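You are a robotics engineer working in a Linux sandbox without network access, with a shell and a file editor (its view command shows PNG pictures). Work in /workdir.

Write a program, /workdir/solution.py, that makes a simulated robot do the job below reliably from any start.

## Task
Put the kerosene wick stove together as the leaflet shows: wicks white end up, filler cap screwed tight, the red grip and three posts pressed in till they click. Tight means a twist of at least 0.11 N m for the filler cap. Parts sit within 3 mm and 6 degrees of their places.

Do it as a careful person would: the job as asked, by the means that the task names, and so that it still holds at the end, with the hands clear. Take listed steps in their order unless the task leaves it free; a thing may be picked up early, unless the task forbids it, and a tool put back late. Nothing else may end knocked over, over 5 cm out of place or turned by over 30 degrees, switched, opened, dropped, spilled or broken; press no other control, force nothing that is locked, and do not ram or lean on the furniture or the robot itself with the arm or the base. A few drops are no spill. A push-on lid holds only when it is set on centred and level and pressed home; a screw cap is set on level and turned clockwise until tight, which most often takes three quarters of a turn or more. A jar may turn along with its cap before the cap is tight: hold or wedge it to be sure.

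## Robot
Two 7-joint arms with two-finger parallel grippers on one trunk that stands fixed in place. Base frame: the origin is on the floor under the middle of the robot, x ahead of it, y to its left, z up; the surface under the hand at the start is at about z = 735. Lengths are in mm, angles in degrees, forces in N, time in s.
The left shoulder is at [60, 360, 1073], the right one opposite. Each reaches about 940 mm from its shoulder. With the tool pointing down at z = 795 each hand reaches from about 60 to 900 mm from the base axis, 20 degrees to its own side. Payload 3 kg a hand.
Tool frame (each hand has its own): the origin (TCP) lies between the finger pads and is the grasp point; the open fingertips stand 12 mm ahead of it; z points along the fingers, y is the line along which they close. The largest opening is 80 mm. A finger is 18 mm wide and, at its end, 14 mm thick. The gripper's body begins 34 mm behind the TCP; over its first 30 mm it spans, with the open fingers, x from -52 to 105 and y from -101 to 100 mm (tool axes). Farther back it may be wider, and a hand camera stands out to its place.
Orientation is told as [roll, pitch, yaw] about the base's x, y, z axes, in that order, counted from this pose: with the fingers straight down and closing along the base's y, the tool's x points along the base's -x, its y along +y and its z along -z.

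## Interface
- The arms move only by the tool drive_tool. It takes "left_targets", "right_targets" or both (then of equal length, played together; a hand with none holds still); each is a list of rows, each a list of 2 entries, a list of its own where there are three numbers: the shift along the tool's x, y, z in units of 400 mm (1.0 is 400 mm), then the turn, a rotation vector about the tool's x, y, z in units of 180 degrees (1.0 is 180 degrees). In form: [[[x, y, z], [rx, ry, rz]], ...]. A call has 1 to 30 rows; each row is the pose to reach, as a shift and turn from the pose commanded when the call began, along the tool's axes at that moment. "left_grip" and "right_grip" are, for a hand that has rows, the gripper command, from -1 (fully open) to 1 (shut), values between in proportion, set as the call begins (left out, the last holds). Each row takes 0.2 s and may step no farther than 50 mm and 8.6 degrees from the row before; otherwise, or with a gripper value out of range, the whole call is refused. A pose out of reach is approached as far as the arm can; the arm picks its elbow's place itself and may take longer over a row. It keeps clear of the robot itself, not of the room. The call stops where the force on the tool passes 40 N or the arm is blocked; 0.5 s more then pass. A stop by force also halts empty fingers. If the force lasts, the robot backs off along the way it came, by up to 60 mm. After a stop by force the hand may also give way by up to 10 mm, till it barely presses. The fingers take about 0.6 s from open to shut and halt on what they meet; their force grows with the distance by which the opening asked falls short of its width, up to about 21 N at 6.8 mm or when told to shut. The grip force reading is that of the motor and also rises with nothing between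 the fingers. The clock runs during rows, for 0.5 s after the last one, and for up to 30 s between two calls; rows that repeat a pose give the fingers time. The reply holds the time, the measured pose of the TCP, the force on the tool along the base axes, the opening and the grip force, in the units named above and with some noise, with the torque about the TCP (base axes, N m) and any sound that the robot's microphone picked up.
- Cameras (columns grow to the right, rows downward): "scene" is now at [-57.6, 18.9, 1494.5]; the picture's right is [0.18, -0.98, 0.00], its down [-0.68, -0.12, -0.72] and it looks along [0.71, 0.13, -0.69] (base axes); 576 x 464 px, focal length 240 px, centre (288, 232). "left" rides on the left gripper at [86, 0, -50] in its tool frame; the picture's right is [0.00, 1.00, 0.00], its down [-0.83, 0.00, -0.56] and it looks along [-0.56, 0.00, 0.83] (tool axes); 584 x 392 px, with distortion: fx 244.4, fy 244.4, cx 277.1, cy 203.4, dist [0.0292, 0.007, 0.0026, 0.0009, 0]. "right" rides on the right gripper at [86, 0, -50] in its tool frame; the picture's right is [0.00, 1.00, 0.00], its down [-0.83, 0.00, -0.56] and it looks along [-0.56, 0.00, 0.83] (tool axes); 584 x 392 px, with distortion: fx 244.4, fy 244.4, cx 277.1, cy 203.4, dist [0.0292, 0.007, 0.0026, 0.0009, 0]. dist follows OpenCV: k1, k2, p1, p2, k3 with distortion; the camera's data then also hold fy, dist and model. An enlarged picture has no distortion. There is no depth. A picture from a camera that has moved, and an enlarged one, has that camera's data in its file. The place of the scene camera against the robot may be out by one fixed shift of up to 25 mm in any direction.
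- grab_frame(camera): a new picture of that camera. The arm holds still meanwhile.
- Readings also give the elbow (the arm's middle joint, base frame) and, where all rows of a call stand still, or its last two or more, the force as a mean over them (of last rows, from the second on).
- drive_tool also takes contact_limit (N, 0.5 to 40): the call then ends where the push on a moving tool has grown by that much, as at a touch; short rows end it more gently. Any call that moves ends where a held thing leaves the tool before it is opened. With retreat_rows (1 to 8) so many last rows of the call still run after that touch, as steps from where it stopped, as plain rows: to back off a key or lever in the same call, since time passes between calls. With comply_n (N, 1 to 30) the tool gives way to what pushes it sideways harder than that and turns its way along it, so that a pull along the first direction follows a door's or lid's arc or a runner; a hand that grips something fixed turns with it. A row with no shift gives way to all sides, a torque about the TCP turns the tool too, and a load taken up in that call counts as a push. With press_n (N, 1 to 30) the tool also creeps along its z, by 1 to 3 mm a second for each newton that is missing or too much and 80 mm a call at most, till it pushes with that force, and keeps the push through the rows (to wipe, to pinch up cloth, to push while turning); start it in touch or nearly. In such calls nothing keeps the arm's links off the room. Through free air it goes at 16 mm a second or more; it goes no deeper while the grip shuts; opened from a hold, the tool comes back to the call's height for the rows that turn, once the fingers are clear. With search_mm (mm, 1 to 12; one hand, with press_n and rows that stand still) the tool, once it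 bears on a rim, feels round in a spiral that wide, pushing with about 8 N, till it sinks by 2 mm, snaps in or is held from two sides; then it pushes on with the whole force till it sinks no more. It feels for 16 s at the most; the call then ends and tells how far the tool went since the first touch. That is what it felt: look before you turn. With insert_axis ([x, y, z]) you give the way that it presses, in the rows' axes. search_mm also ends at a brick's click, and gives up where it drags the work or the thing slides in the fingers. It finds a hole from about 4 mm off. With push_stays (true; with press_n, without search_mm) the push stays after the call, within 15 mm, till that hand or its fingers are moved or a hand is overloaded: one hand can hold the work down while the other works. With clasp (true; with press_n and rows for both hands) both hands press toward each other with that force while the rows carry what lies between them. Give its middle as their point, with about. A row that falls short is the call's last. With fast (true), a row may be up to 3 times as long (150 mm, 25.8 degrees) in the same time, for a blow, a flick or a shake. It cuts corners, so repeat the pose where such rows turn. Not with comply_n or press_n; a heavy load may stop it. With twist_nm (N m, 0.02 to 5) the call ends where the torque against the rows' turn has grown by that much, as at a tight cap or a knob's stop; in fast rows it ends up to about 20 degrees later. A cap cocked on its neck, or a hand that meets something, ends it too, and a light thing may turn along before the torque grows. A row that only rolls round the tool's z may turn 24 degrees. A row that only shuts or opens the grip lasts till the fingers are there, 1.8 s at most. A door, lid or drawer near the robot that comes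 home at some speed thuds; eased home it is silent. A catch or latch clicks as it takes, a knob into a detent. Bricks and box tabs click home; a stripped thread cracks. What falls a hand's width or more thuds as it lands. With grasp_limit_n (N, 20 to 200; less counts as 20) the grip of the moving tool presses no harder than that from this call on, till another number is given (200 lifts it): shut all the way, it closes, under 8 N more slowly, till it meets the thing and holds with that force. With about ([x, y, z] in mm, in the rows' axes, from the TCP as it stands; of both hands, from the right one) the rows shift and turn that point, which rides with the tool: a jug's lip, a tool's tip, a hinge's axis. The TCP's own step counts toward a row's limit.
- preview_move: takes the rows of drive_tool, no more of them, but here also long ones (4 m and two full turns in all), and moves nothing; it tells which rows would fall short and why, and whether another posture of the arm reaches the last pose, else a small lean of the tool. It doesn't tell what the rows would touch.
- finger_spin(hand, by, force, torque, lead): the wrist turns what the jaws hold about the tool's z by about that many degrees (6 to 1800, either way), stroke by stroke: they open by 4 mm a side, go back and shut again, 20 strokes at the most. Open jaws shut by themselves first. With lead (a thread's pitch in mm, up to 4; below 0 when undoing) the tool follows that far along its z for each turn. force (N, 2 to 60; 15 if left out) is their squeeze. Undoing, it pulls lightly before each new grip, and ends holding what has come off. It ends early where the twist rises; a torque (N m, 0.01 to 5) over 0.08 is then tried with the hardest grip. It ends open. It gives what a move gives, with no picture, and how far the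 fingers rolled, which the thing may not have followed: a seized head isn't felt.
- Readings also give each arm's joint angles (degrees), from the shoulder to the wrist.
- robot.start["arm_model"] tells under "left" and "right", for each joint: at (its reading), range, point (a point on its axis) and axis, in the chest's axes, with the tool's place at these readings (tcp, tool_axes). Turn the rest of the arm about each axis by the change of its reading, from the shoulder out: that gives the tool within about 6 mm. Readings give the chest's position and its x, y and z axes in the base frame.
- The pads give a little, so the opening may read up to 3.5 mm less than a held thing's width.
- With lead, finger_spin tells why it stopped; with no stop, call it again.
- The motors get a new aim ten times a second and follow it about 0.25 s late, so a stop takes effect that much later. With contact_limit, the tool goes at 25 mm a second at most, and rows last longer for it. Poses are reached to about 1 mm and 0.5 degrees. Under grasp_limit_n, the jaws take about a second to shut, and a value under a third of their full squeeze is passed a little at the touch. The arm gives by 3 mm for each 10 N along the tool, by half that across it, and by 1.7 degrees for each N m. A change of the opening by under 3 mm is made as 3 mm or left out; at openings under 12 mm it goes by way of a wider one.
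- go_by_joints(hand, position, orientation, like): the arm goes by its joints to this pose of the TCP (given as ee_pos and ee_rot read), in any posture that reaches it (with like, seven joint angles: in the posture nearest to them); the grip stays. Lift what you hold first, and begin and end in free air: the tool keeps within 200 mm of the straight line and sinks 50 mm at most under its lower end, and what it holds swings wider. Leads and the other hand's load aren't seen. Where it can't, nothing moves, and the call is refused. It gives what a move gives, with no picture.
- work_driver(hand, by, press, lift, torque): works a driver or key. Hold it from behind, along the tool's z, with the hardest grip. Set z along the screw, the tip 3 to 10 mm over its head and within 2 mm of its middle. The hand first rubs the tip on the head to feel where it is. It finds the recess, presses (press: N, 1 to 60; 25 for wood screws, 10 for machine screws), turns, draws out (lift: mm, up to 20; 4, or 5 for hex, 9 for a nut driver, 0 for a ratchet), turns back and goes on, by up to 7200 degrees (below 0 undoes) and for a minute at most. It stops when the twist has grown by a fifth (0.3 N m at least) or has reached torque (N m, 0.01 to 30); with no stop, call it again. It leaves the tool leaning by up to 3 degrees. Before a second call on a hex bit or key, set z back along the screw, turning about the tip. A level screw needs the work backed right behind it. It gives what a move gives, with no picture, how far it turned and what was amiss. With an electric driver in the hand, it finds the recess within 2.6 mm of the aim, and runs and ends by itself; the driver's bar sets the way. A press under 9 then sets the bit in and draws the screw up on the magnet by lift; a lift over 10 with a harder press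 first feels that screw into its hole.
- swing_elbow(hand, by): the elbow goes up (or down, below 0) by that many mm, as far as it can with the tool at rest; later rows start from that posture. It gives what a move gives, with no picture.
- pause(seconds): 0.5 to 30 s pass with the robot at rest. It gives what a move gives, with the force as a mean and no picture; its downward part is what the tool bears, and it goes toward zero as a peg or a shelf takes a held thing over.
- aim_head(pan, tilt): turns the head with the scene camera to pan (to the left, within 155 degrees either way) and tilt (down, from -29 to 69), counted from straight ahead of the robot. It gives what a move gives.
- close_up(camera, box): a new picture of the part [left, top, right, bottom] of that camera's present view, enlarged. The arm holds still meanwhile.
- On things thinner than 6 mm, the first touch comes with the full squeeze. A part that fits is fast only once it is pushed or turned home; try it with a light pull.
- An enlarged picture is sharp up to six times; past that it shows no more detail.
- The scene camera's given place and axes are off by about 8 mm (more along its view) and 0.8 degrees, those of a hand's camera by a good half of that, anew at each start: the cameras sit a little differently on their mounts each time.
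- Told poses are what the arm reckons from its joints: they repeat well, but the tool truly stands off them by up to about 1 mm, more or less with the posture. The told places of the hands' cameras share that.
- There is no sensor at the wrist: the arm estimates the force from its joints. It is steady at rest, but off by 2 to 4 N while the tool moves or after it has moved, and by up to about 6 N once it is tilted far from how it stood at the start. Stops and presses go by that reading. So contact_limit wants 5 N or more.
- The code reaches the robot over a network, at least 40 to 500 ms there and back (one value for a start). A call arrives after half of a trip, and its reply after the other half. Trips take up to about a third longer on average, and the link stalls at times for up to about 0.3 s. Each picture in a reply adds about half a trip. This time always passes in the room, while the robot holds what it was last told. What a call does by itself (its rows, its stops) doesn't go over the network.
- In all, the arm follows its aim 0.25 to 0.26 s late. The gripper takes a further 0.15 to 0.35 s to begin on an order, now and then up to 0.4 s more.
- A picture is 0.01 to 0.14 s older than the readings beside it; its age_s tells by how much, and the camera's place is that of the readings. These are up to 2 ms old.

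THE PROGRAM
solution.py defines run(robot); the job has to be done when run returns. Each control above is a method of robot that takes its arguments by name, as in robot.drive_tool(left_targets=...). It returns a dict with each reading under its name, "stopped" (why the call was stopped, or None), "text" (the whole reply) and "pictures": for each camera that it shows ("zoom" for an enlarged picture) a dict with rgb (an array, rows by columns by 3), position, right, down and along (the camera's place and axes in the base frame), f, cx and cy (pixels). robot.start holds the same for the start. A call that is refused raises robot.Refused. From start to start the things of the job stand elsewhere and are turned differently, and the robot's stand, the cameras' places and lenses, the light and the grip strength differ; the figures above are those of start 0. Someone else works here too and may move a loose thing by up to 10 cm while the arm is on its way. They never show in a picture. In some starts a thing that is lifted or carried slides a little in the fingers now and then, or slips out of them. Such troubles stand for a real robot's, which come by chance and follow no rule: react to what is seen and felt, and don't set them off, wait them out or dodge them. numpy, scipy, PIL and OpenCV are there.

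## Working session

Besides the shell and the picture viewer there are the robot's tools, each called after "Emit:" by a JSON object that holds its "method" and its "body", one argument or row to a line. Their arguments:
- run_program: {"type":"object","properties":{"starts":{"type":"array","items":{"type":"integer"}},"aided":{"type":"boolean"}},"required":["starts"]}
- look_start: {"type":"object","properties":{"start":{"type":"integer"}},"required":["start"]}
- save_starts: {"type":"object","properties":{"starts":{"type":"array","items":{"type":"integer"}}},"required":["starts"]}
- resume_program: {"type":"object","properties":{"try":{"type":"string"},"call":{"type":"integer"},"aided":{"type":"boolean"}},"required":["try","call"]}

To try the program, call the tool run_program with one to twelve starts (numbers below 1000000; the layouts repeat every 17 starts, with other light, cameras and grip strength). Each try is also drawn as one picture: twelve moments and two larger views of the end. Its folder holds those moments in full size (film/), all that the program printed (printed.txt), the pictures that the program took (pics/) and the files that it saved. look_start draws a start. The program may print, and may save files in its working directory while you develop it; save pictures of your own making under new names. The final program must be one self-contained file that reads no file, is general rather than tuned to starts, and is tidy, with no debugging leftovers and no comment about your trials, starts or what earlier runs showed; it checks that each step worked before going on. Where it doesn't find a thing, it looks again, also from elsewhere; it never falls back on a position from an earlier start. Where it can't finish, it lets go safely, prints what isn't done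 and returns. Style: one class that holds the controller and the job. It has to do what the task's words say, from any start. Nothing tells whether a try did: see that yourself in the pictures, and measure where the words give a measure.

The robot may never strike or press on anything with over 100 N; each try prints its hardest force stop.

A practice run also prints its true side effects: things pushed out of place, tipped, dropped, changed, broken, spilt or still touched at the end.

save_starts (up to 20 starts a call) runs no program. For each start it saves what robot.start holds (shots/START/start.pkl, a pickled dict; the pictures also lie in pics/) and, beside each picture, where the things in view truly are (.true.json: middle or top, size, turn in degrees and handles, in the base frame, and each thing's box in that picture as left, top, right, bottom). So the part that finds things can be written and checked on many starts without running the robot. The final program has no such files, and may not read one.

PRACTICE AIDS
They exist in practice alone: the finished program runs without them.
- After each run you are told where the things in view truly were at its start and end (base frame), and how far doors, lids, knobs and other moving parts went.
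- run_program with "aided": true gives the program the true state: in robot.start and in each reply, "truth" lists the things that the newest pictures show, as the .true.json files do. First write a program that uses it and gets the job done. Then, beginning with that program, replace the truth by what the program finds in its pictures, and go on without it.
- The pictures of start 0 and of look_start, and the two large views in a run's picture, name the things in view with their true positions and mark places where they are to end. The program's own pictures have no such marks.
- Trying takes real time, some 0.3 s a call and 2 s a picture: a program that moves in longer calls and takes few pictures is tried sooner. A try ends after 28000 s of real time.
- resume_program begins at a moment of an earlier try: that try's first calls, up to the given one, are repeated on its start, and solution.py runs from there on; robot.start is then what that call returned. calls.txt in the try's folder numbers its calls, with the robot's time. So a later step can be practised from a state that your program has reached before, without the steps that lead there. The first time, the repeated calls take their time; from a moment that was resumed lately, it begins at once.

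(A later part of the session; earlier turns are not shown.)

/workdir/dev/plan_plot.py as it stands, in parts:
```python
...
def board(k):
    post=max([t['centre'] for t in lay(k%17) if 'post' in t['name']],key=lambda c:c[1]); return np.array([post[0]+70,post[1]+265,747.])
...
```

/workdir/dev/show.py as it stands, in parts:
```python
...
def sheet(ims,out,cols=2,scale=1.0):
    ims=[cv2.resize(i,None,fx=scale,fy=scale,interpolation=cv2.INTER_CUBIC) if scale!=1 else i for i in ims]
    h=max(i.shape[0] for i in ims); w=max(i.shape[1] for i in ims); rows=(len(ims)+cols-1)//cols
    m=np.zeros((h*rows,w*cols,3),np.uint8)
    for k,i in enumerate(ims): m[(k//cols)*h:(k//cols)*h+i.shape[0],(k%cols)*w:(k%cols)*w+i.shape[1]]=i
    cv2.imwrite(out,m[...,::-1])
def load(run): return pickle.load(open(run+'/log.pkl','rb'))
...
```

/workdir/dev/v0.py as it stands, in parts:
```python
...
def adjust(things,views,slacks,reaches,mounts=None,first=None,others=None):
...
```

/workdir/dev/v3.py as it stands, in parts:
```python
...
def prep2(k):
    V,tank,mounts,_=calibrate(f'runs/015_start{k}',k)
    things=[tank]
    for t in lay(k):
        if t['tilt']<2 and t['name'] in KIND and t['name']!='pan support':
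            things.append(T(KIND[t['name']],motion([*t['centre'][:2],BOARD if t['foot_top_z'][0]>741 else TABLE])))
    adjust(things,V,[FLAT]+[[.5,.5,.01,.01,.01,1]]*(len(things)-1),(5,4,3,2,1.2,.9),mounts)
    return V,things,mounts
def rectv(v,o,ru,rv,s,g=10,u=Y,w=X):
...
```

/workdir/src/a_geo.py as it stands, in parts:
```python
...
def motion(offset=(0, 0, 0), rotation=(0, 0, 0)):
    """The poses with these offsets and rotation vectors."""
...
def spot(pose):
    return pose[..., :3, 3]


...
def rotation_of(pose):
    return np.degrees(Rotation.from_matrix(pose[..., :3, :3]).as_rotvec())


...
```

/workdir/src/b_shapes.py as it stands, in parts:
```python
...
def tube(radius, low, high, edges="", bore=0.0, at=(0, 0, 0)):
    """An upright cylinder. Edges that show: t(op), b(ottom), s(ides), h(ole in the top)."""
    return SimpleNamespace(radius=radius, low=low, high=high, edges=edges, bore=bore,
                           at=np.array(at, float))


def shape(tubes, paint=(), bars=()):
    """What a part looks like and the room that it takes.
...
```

View /workdir/tmp/a.png

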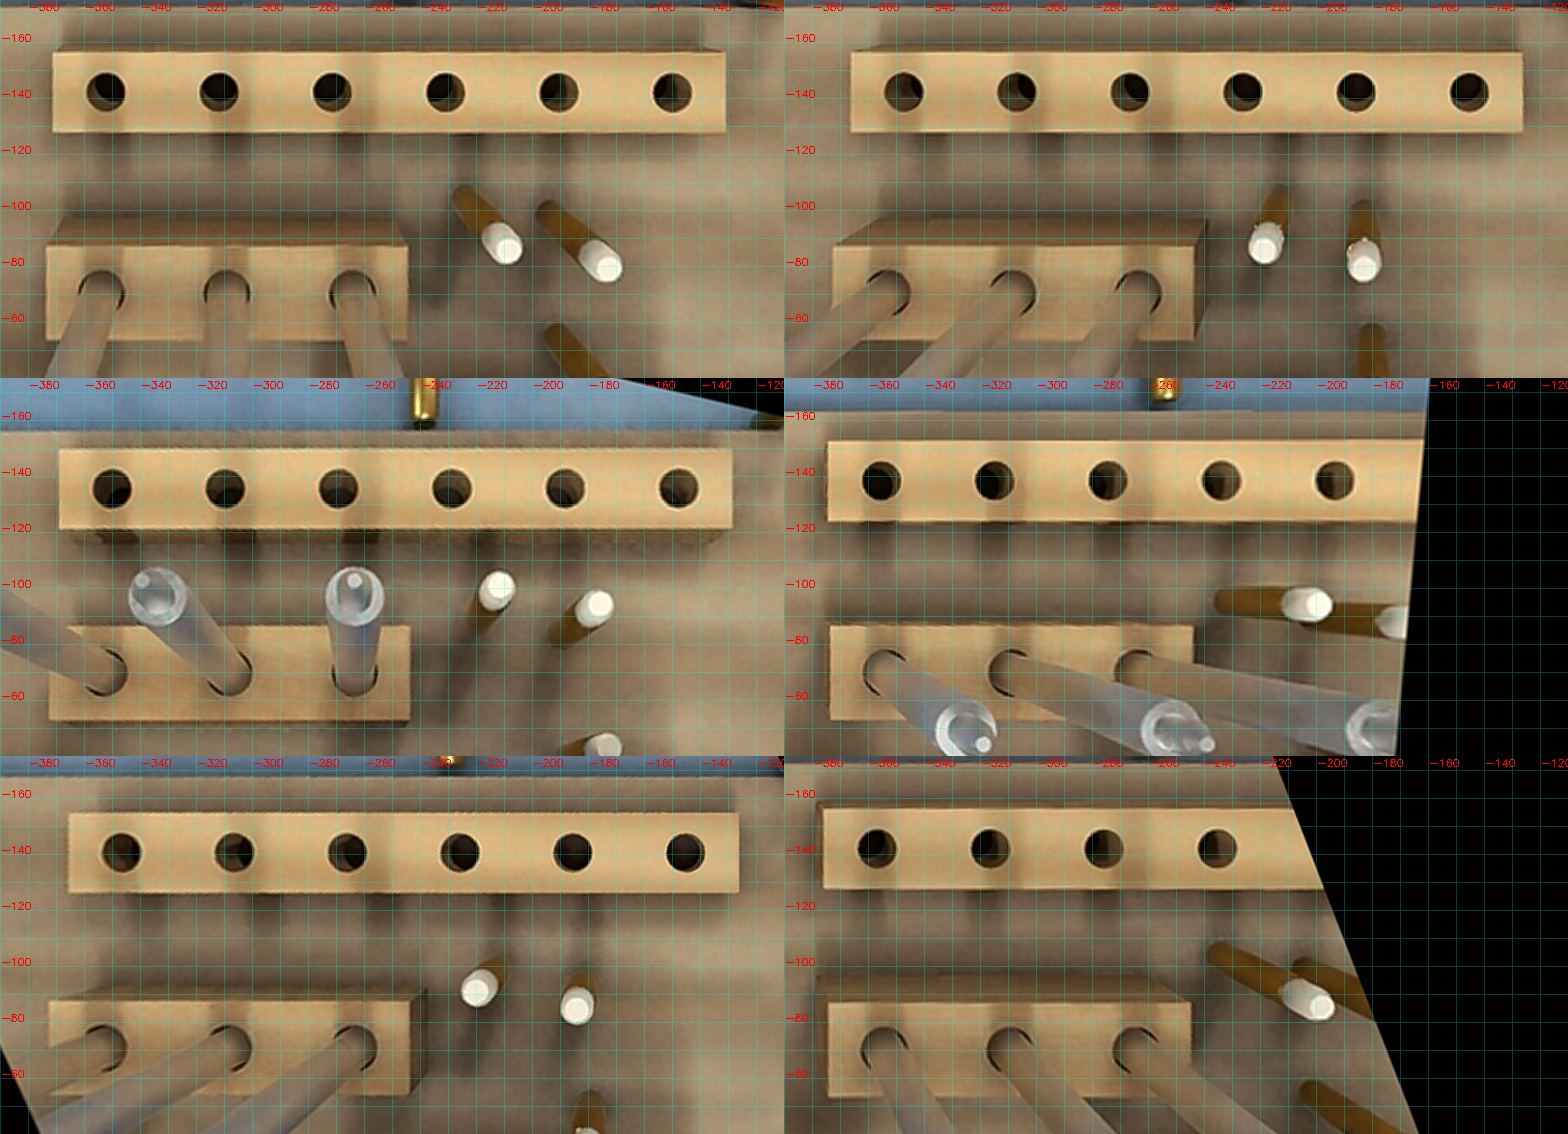

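```bash
cd /workdir; cat > dev/v4.py <<'E'
exec(open('/workdir/dev/v3.py').read().split("if __name__=='__main__':\n    k=3")[0])
for k in (3,5,8):
    V,things,mounts=prep2(k)
    rack=SimpleNamespace(kind='rack',form=shape([tube(6.8, -1, 0, "t", at=(-140, -150 - 40 * k, 0)) for k in range(6)]),pose=motion(board(k)+Z*14))
    adjust([rack],V,[[5,5,10,.01,.01,1]],(4,3,2,1.2,.8)); print(spot(rack.pose)-board(k),rotation_of(rack.pose))
    if k==3:
        t=[t for t in lay(k) if t['name']=='pan support'][0]; print(t)
        P=motion([*t['centre'][:2],BOARD])
        sheet([rectv(V[i],spot(P)+Z*z,(-110,110),(-110,110),2.3) for i in (0,1) for z in (3,8,23)],'tmp/a.png',3)
E
python dev/v4.py; python - <<'E'
import pickle,glob
for f in sorted(glob.glob('/workdir/runs/*/log.pkl')):
    L=pickle.load(open(f,'rb'))
    if '015' not in f: print(f,[l['tag'] for l in L])
E
```

```text
[-0.62  1.39 15.82] [-0.   -0.    0.16]
{'name': 'pan support', 'centre': [701.0, 550.0, 757.0], 'size': [177.0, 190.0, 23.0], 'yaw': 69.0, 'tilt': 0, 'foot_top_z': [746.0, 769.0], 'box': [161, 208, 207, 235]}
[-0.3   1.63 15.88] [-0.    0.    0.02]
[-0.27  0.71 15.94] [-0.    0.   -0.02]
/workdir/runs/004_start0/log.pkl ['', '', '', '', '', '', '', '', '', '']
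/workdir/runs/005_start0/log.pkl ['leaf', 'leaf', 'gside', 'gfront', 'gfinger', 'gfinger2', 'own', 'tank', 'tank', 'tank', 'tank', 'tank', 'leaf', 'leaf', 'small', 'pan', 'small', 'pan', 'posts', 'drum', 'posts', 'drum', 'wick']
/workdir/runs/006_start0/log.pkl ['', '', '', '']
/workdir/runs/008_start15/log.pkl ['tank', 'tank', 'tank', 'tank', 'tank', 'tank', 'tank', 'tank', 'tank', 'part', 'part', 'part', 'part', 'part', 'part', 'part', 'part', 'part', 'part', 'pan', 'pan', 'wide', 'wide', 'wide']
/workdir/runs/009_start15/log.pkl ['cap', 'cap above', 'cap on', 'cap spun', 'cap done', 'wick', 'wick in', 'wick', 'wick in', 'wick', 'wick in', 'end']
/workdir/runs/009_start32/log.pkl ['cap', 'cap above', 'cap on', 'cap spun', 'cap done', 'wick', 'wick in', 'wick', 'wick in', 'wick', 'wick in', 'end']
/workdir/runs/009_start49/log.pkl ['cap', 'cap above', 'cap on', 'cap turned', 'cap done', 'wick', 'wick in', 'wick', 'wick in', 'wick', 'wick in', 'end']
/workdir/runs/009_start66/log.pkl ['cap', 'cap above', 'cap on', 'cap turned', 'cap turned', 'cap done', 'wick', 'wick in', 'wick', 'wick in', 'wick', 'wick in', 'end']
/workdir/runs/010_start26/log.pkl ['cap', 'cap above', 'cap on', 'cap turned', 'cap done', 'grip', 'grip', 'grip above', 'grip in', 'grip done']
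/workdir/runs/010_start43/log.pkl ['narrow', 'narrow above', 'narrow in', 'wide', 'wide above', 'wide in', 'drum', 'drum above', 'drum in', 'spreader', 'spr above', 'spr in', 'end']
/workdir/runs/010_start60/log.pkl ['post', 'post above', 'post in', 'post', 'post above', 'post in', 'post', 'post above', 'post in', 'pan']
/workdir/runs/010_start9/log.pkl ['cap', 'cap above', 'cap on', 'cap spun', 'cap spun', 'cap done', 'grip', 'grip', 'grip above', 'grip touch', 'grip 10', 'grip 20', 'grip 30', 'grip done']
/workdir/runs/011_start26/log.pkl ['cap', 'cap above', 'cap on', 'cap done']
/workdir/runs/011_start43/log.pkl ['cap', 'cap above', 'cap on', 'cap done']
/workdir/runs/011_start60/log.pkl ['cap', 'cap above', 'cap on', 'cap done']
/workdir/runs/011_start9/log.pkl ['cap', 'cap above', 'cap on', 'cap spun', 'cap spun', 'cap done', 'grip', 'grip above', 'grip touch', 'grip 10', 'grip 16', 'grip 22', 'grip 28', 'grip done']
/workdir/runs/012_start60/log.pkl []
/workdir/runs/013_start60/log.pkl ['pan', 'pan above', 'scene', 'pan on', 'end']
/workdir/runs/014_start9/log.pkl ['grip', 'grip above', 'grip touch', 'grip 10', 'grip 16', 'grip 22', 'grip 28', 'grip done']
```

View /workdir/tmp/a.png

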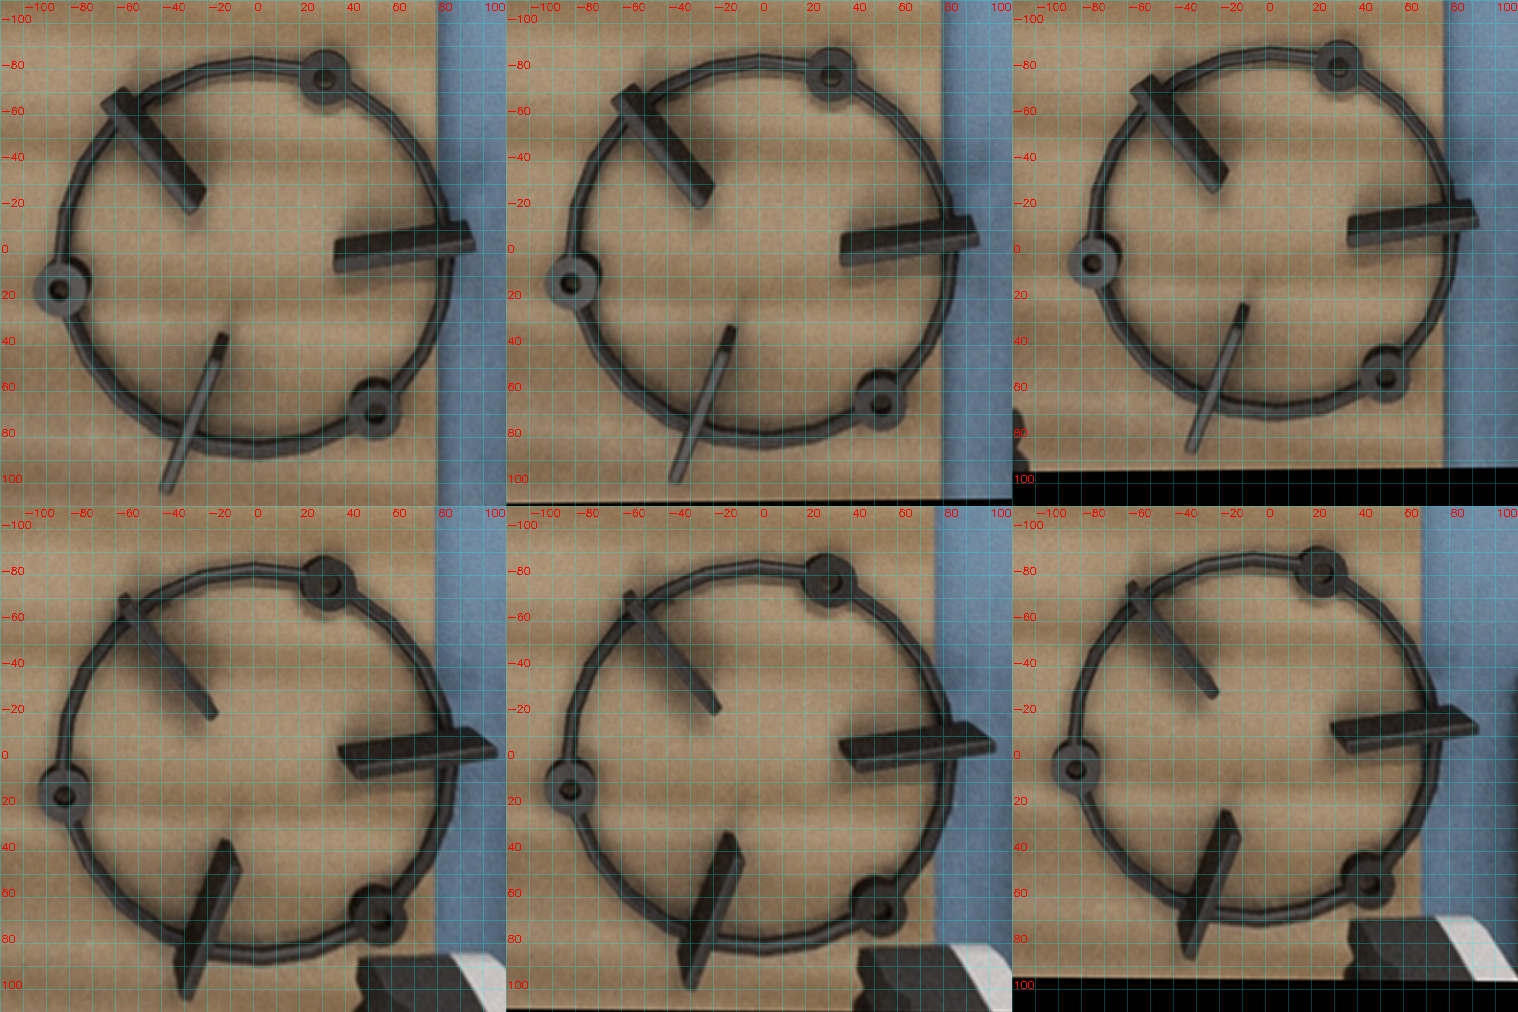

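```bash
cd /workdir; df -h . | tail -1; du -sh runs; ls runs/015_start3 runs/015_start3/pics | head -20; cat runs/015_start3/calls.txt | head -5; cat runs/*/log.txt runs/*/printed.txt 2>/dev/null | grep -o "stopped in row.*\|heard[^|]*\|note[^|]*\|[^|]*commanded[^|]*" | sed 's/[0-9.]\+/N/g' | cut -c1-330 | sort | uniq -c | sort -rn | head -24; grep -h "twist\|rolled" runs/011*/log.txt | cut -c1-500 | head -4
```

```text
/dev/vda        252G  2.1G   80G   3% /
652M	runs
runs/015_start3:
calls.txt
film
film.png
log.pkl
log.txt
pics
printed.txt
solution.py

runs/015_start3/pics:
000_left.json
000_left.png
000_right.json
000_right.png
000_scene.json
000_scene.png
004_zoom.json
004_zoom.png
006_zoom.json
1 2.4 s drive_tool
2 5.2 s drive_tool
3 5.6 s close_up
4 7.4 s drive_tool
5 7.8 s close_up
     10 heard: snap
      1 move right [N  N N] [ N  N N] err [-N  N  N] [-N  N -N] F [N, -N, N] op N t N stopped in row N (right hand): the force on the tool changed by as much as was asked; the commanded pose now lies on the row's line, as far along as the tool got 
      1 move right [N  N N] [ N  N N] err [ N -N  N] [-N  -N  N ] F [N, -N, N] op N t N stopped in row N (right hand): the force on the tool changed by as much as was asked; the commanded pose now lies on the row's line, as far along as the tool got 
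      1 move right [N  N N] [  N    N  -N] err [ N -N N] [ N  N -N  ] F [-N, N, -N] op N t N stopped in row N (right hand): the force on the tool changed by as much as was asked; the commanded pose now lies on the row's line, as far along as the tool got 
      1 move right [N  N N ] [  N    N  -N] err [-N  N  N] [-N -N  N ] F [N, N, N] op N t N stopped in row N (right hand): the force on the tool changed by as much as was asked; the commanded pose now lies on the row's line, as far along as the tool got 
      1 move right [N   N N ] [ N  N N] err [-N -N  N] [N N N] F [N, N, -N] op N t N stopped in row N (right hand): the force on the tool changed by as much as was asked; the commanded pose now lies on the row's line, as far along as the tool got 
      1 move left [N N N] [N N N] err [N N N] [-N  N  N] F [N, -N, -N] op N t N stopped in row N (left hand): the force on the tool changed by as much as was asked; the commanded pose now lies on the row's line, as far along as the tool got 
      1 move left [N N N] [N N N] err [-N  N   N] [-N  N  -N] F [-N, -N, N] op N t N stopped in row N (left hand): the force on the tool changed by as much as was asked; the commanded pose now lies on the row's line, as far along as the tool got 
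      1 move left [N N N] [N N N] err [ N -N N] [-N  N -N] F [N, -N, -N] op N t N stopped in row N (left hand): the force on the tool changed by as much as was asked; the commanded pose now lies on the row's line, as far along as the tool got 
      1 move left [N N N] [N N N] err [ N -N  N] [-N  N   N ] F [N, N, -N] op N t N stopped in row N (left hand): the force on the tool changed by as much as was asked; the commanded pose now lies on the row's line, as far along as the tool got 
      1 move left [N N N] [N N N] err [ N -N  N] [ N -N -N] F [-N, -N, -N] op N t N stopped in row N (left hand): the force on the tool changed by as much as was asked; the commanded pose now lies on the row's line, as far along as the tool got 
      1 move left [N N N] [  N -N   N] err [-N -N  N] [-N  -N  -N] F [-N, -N, N] op N t N stopped in row N (left hand): the force on the tool changed by as much as was asked; the commanded pose now lies on the row's line, as far along as the tool got 
      1 move left [N N N] [  N  -N  -N] err [ N -N -N] [-Ne-N  Ne-N  Ne+N] F [N, -N, N] op N t N stopped in row N (left hand): the torque grew by the amount asked; the commanded pose is now the measured one stops so far: N, the hardest at N N
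      1 move left [N N N] [  N   N -N] err [-N -N -N] [-Ne-N -Ne-N  Ne+N] F [N, -N, -N] op N t N stopped in row N (left hand): the torque grew by the amount asked; the commanded pose is now the measured one stops so far: N, the hardest at N N
      1 move left [N N N ] [N N N] err [-N -N  N] [-N   N  N] F [N, -N, N] op N t N stopped in row N (left hand): the force on the tool changed by as much as was asked; the commanded pose now lies on the row's line, as far along as the tool got stops so far: N, the hardest at N N
      1 move left [N N N ] [N N N] err [ N -N N] [-N  N -N] F [N, N, N] op N t N stopped in row N (left hand): the force on the tool changed by as much as was asked; the commanded pose now lies on the row's line, as far along as the tool got stops so far: N, the hardest at N N
      1 move left [N N N ] [N N N] err [  N  -N -N ] [-N -N -N ] F [N, -N, N] op N t N stopped in row N (left hand): it sank and bears again, or is held from two sides; the commanded pose is now the measured one the left tool went since the first touch: [N, -N, -N] 
      1 move left [N N N ] [N N N] err [  N   N -N] [-N  N  N] F [N, -N, N] op N t N stopped in row N (left hand): the force on the tool passed its limit at N N (the readings are from after the stop); the commanded pose is now the measured one the left tool went since the first touch: [N, N, N] 
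      1 move left [N N N ] [N N N] err [  N   N -N] [-N  N  N ] F [-N, N, N] op N t N stopped in row N (left hand): the force on the tool passed its limit at N N (the readings are from after the stop); the commanded pose is now the measured one the left tool went since the first touch: [N, N, N] 
      1 move left [N N N ] [-N  N -N] err [  N   N -N] [-N  N  N ] F [N, -N, -N] op N t N stopped in row N (left hand): the force on the tool passed its limit at N N (the readings are from after the stop); the commanded pose is now the measured one the left tool went since the first touch: [N, N, N] 
      1 move left [N N N ] [ N  N N] err [N N N] [N N N  ] F [N, -N, N] op N t N stopped in row N (left hand): the force on the tool changed by as much as was asked; the commanded pose now lies on the row's line, as far along as the tool got stops so far: N, the hardest at N N
      1 move left [N N N ] [ N  N N] err [N N N] [-N -N -N ] F [-N, N, N] op N t N stopped in row N (left hand): the force on the tool changed by as much as was asked; the commanded pose now lies on the row's line, as far along as the tool got stops so far: N, the hardest at N N
      1 move left [N N N ] [ N  N -N] err [  N   N -N] [ N  N  -N ] F [N, -N, N] op N t N stopped in row N (left hand): the force on the tool passed its limit at N N (the readings are from after the stop); the commanded pose is now the measured one the left tool went since the first touch: [N, N, N] 
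      1 move left [N -N N] [ N  N N] err [-N  N  N] [N N  N] F [N, N, N] op N t N stopped in row N (left hand): the force on the tool passed its limit at N N (the readings are from after the stop); the commanded pose is now the measured one stops so far: N, the hardest at N N
    [722.5  89.8 819.2] [-0.5, 0.0, 179.5] F [-0.5, 1.3, -0.3] M [-0.12, 0.08, 0.2] op 44.4 0.0 t 55.2 None fingers rolled: 720.0 | strokes: 5
    [722.5  90.3 819.3] [0.0, -0.1, -135.1] F [0.0, 1.1, -0.1] M [-0.28, 0.18, 0.01] op 43.8 0.1 t 94.2 the twist at the wrist rose to the torque asked for fingers rolled: 362.0 | strokes: 4
```

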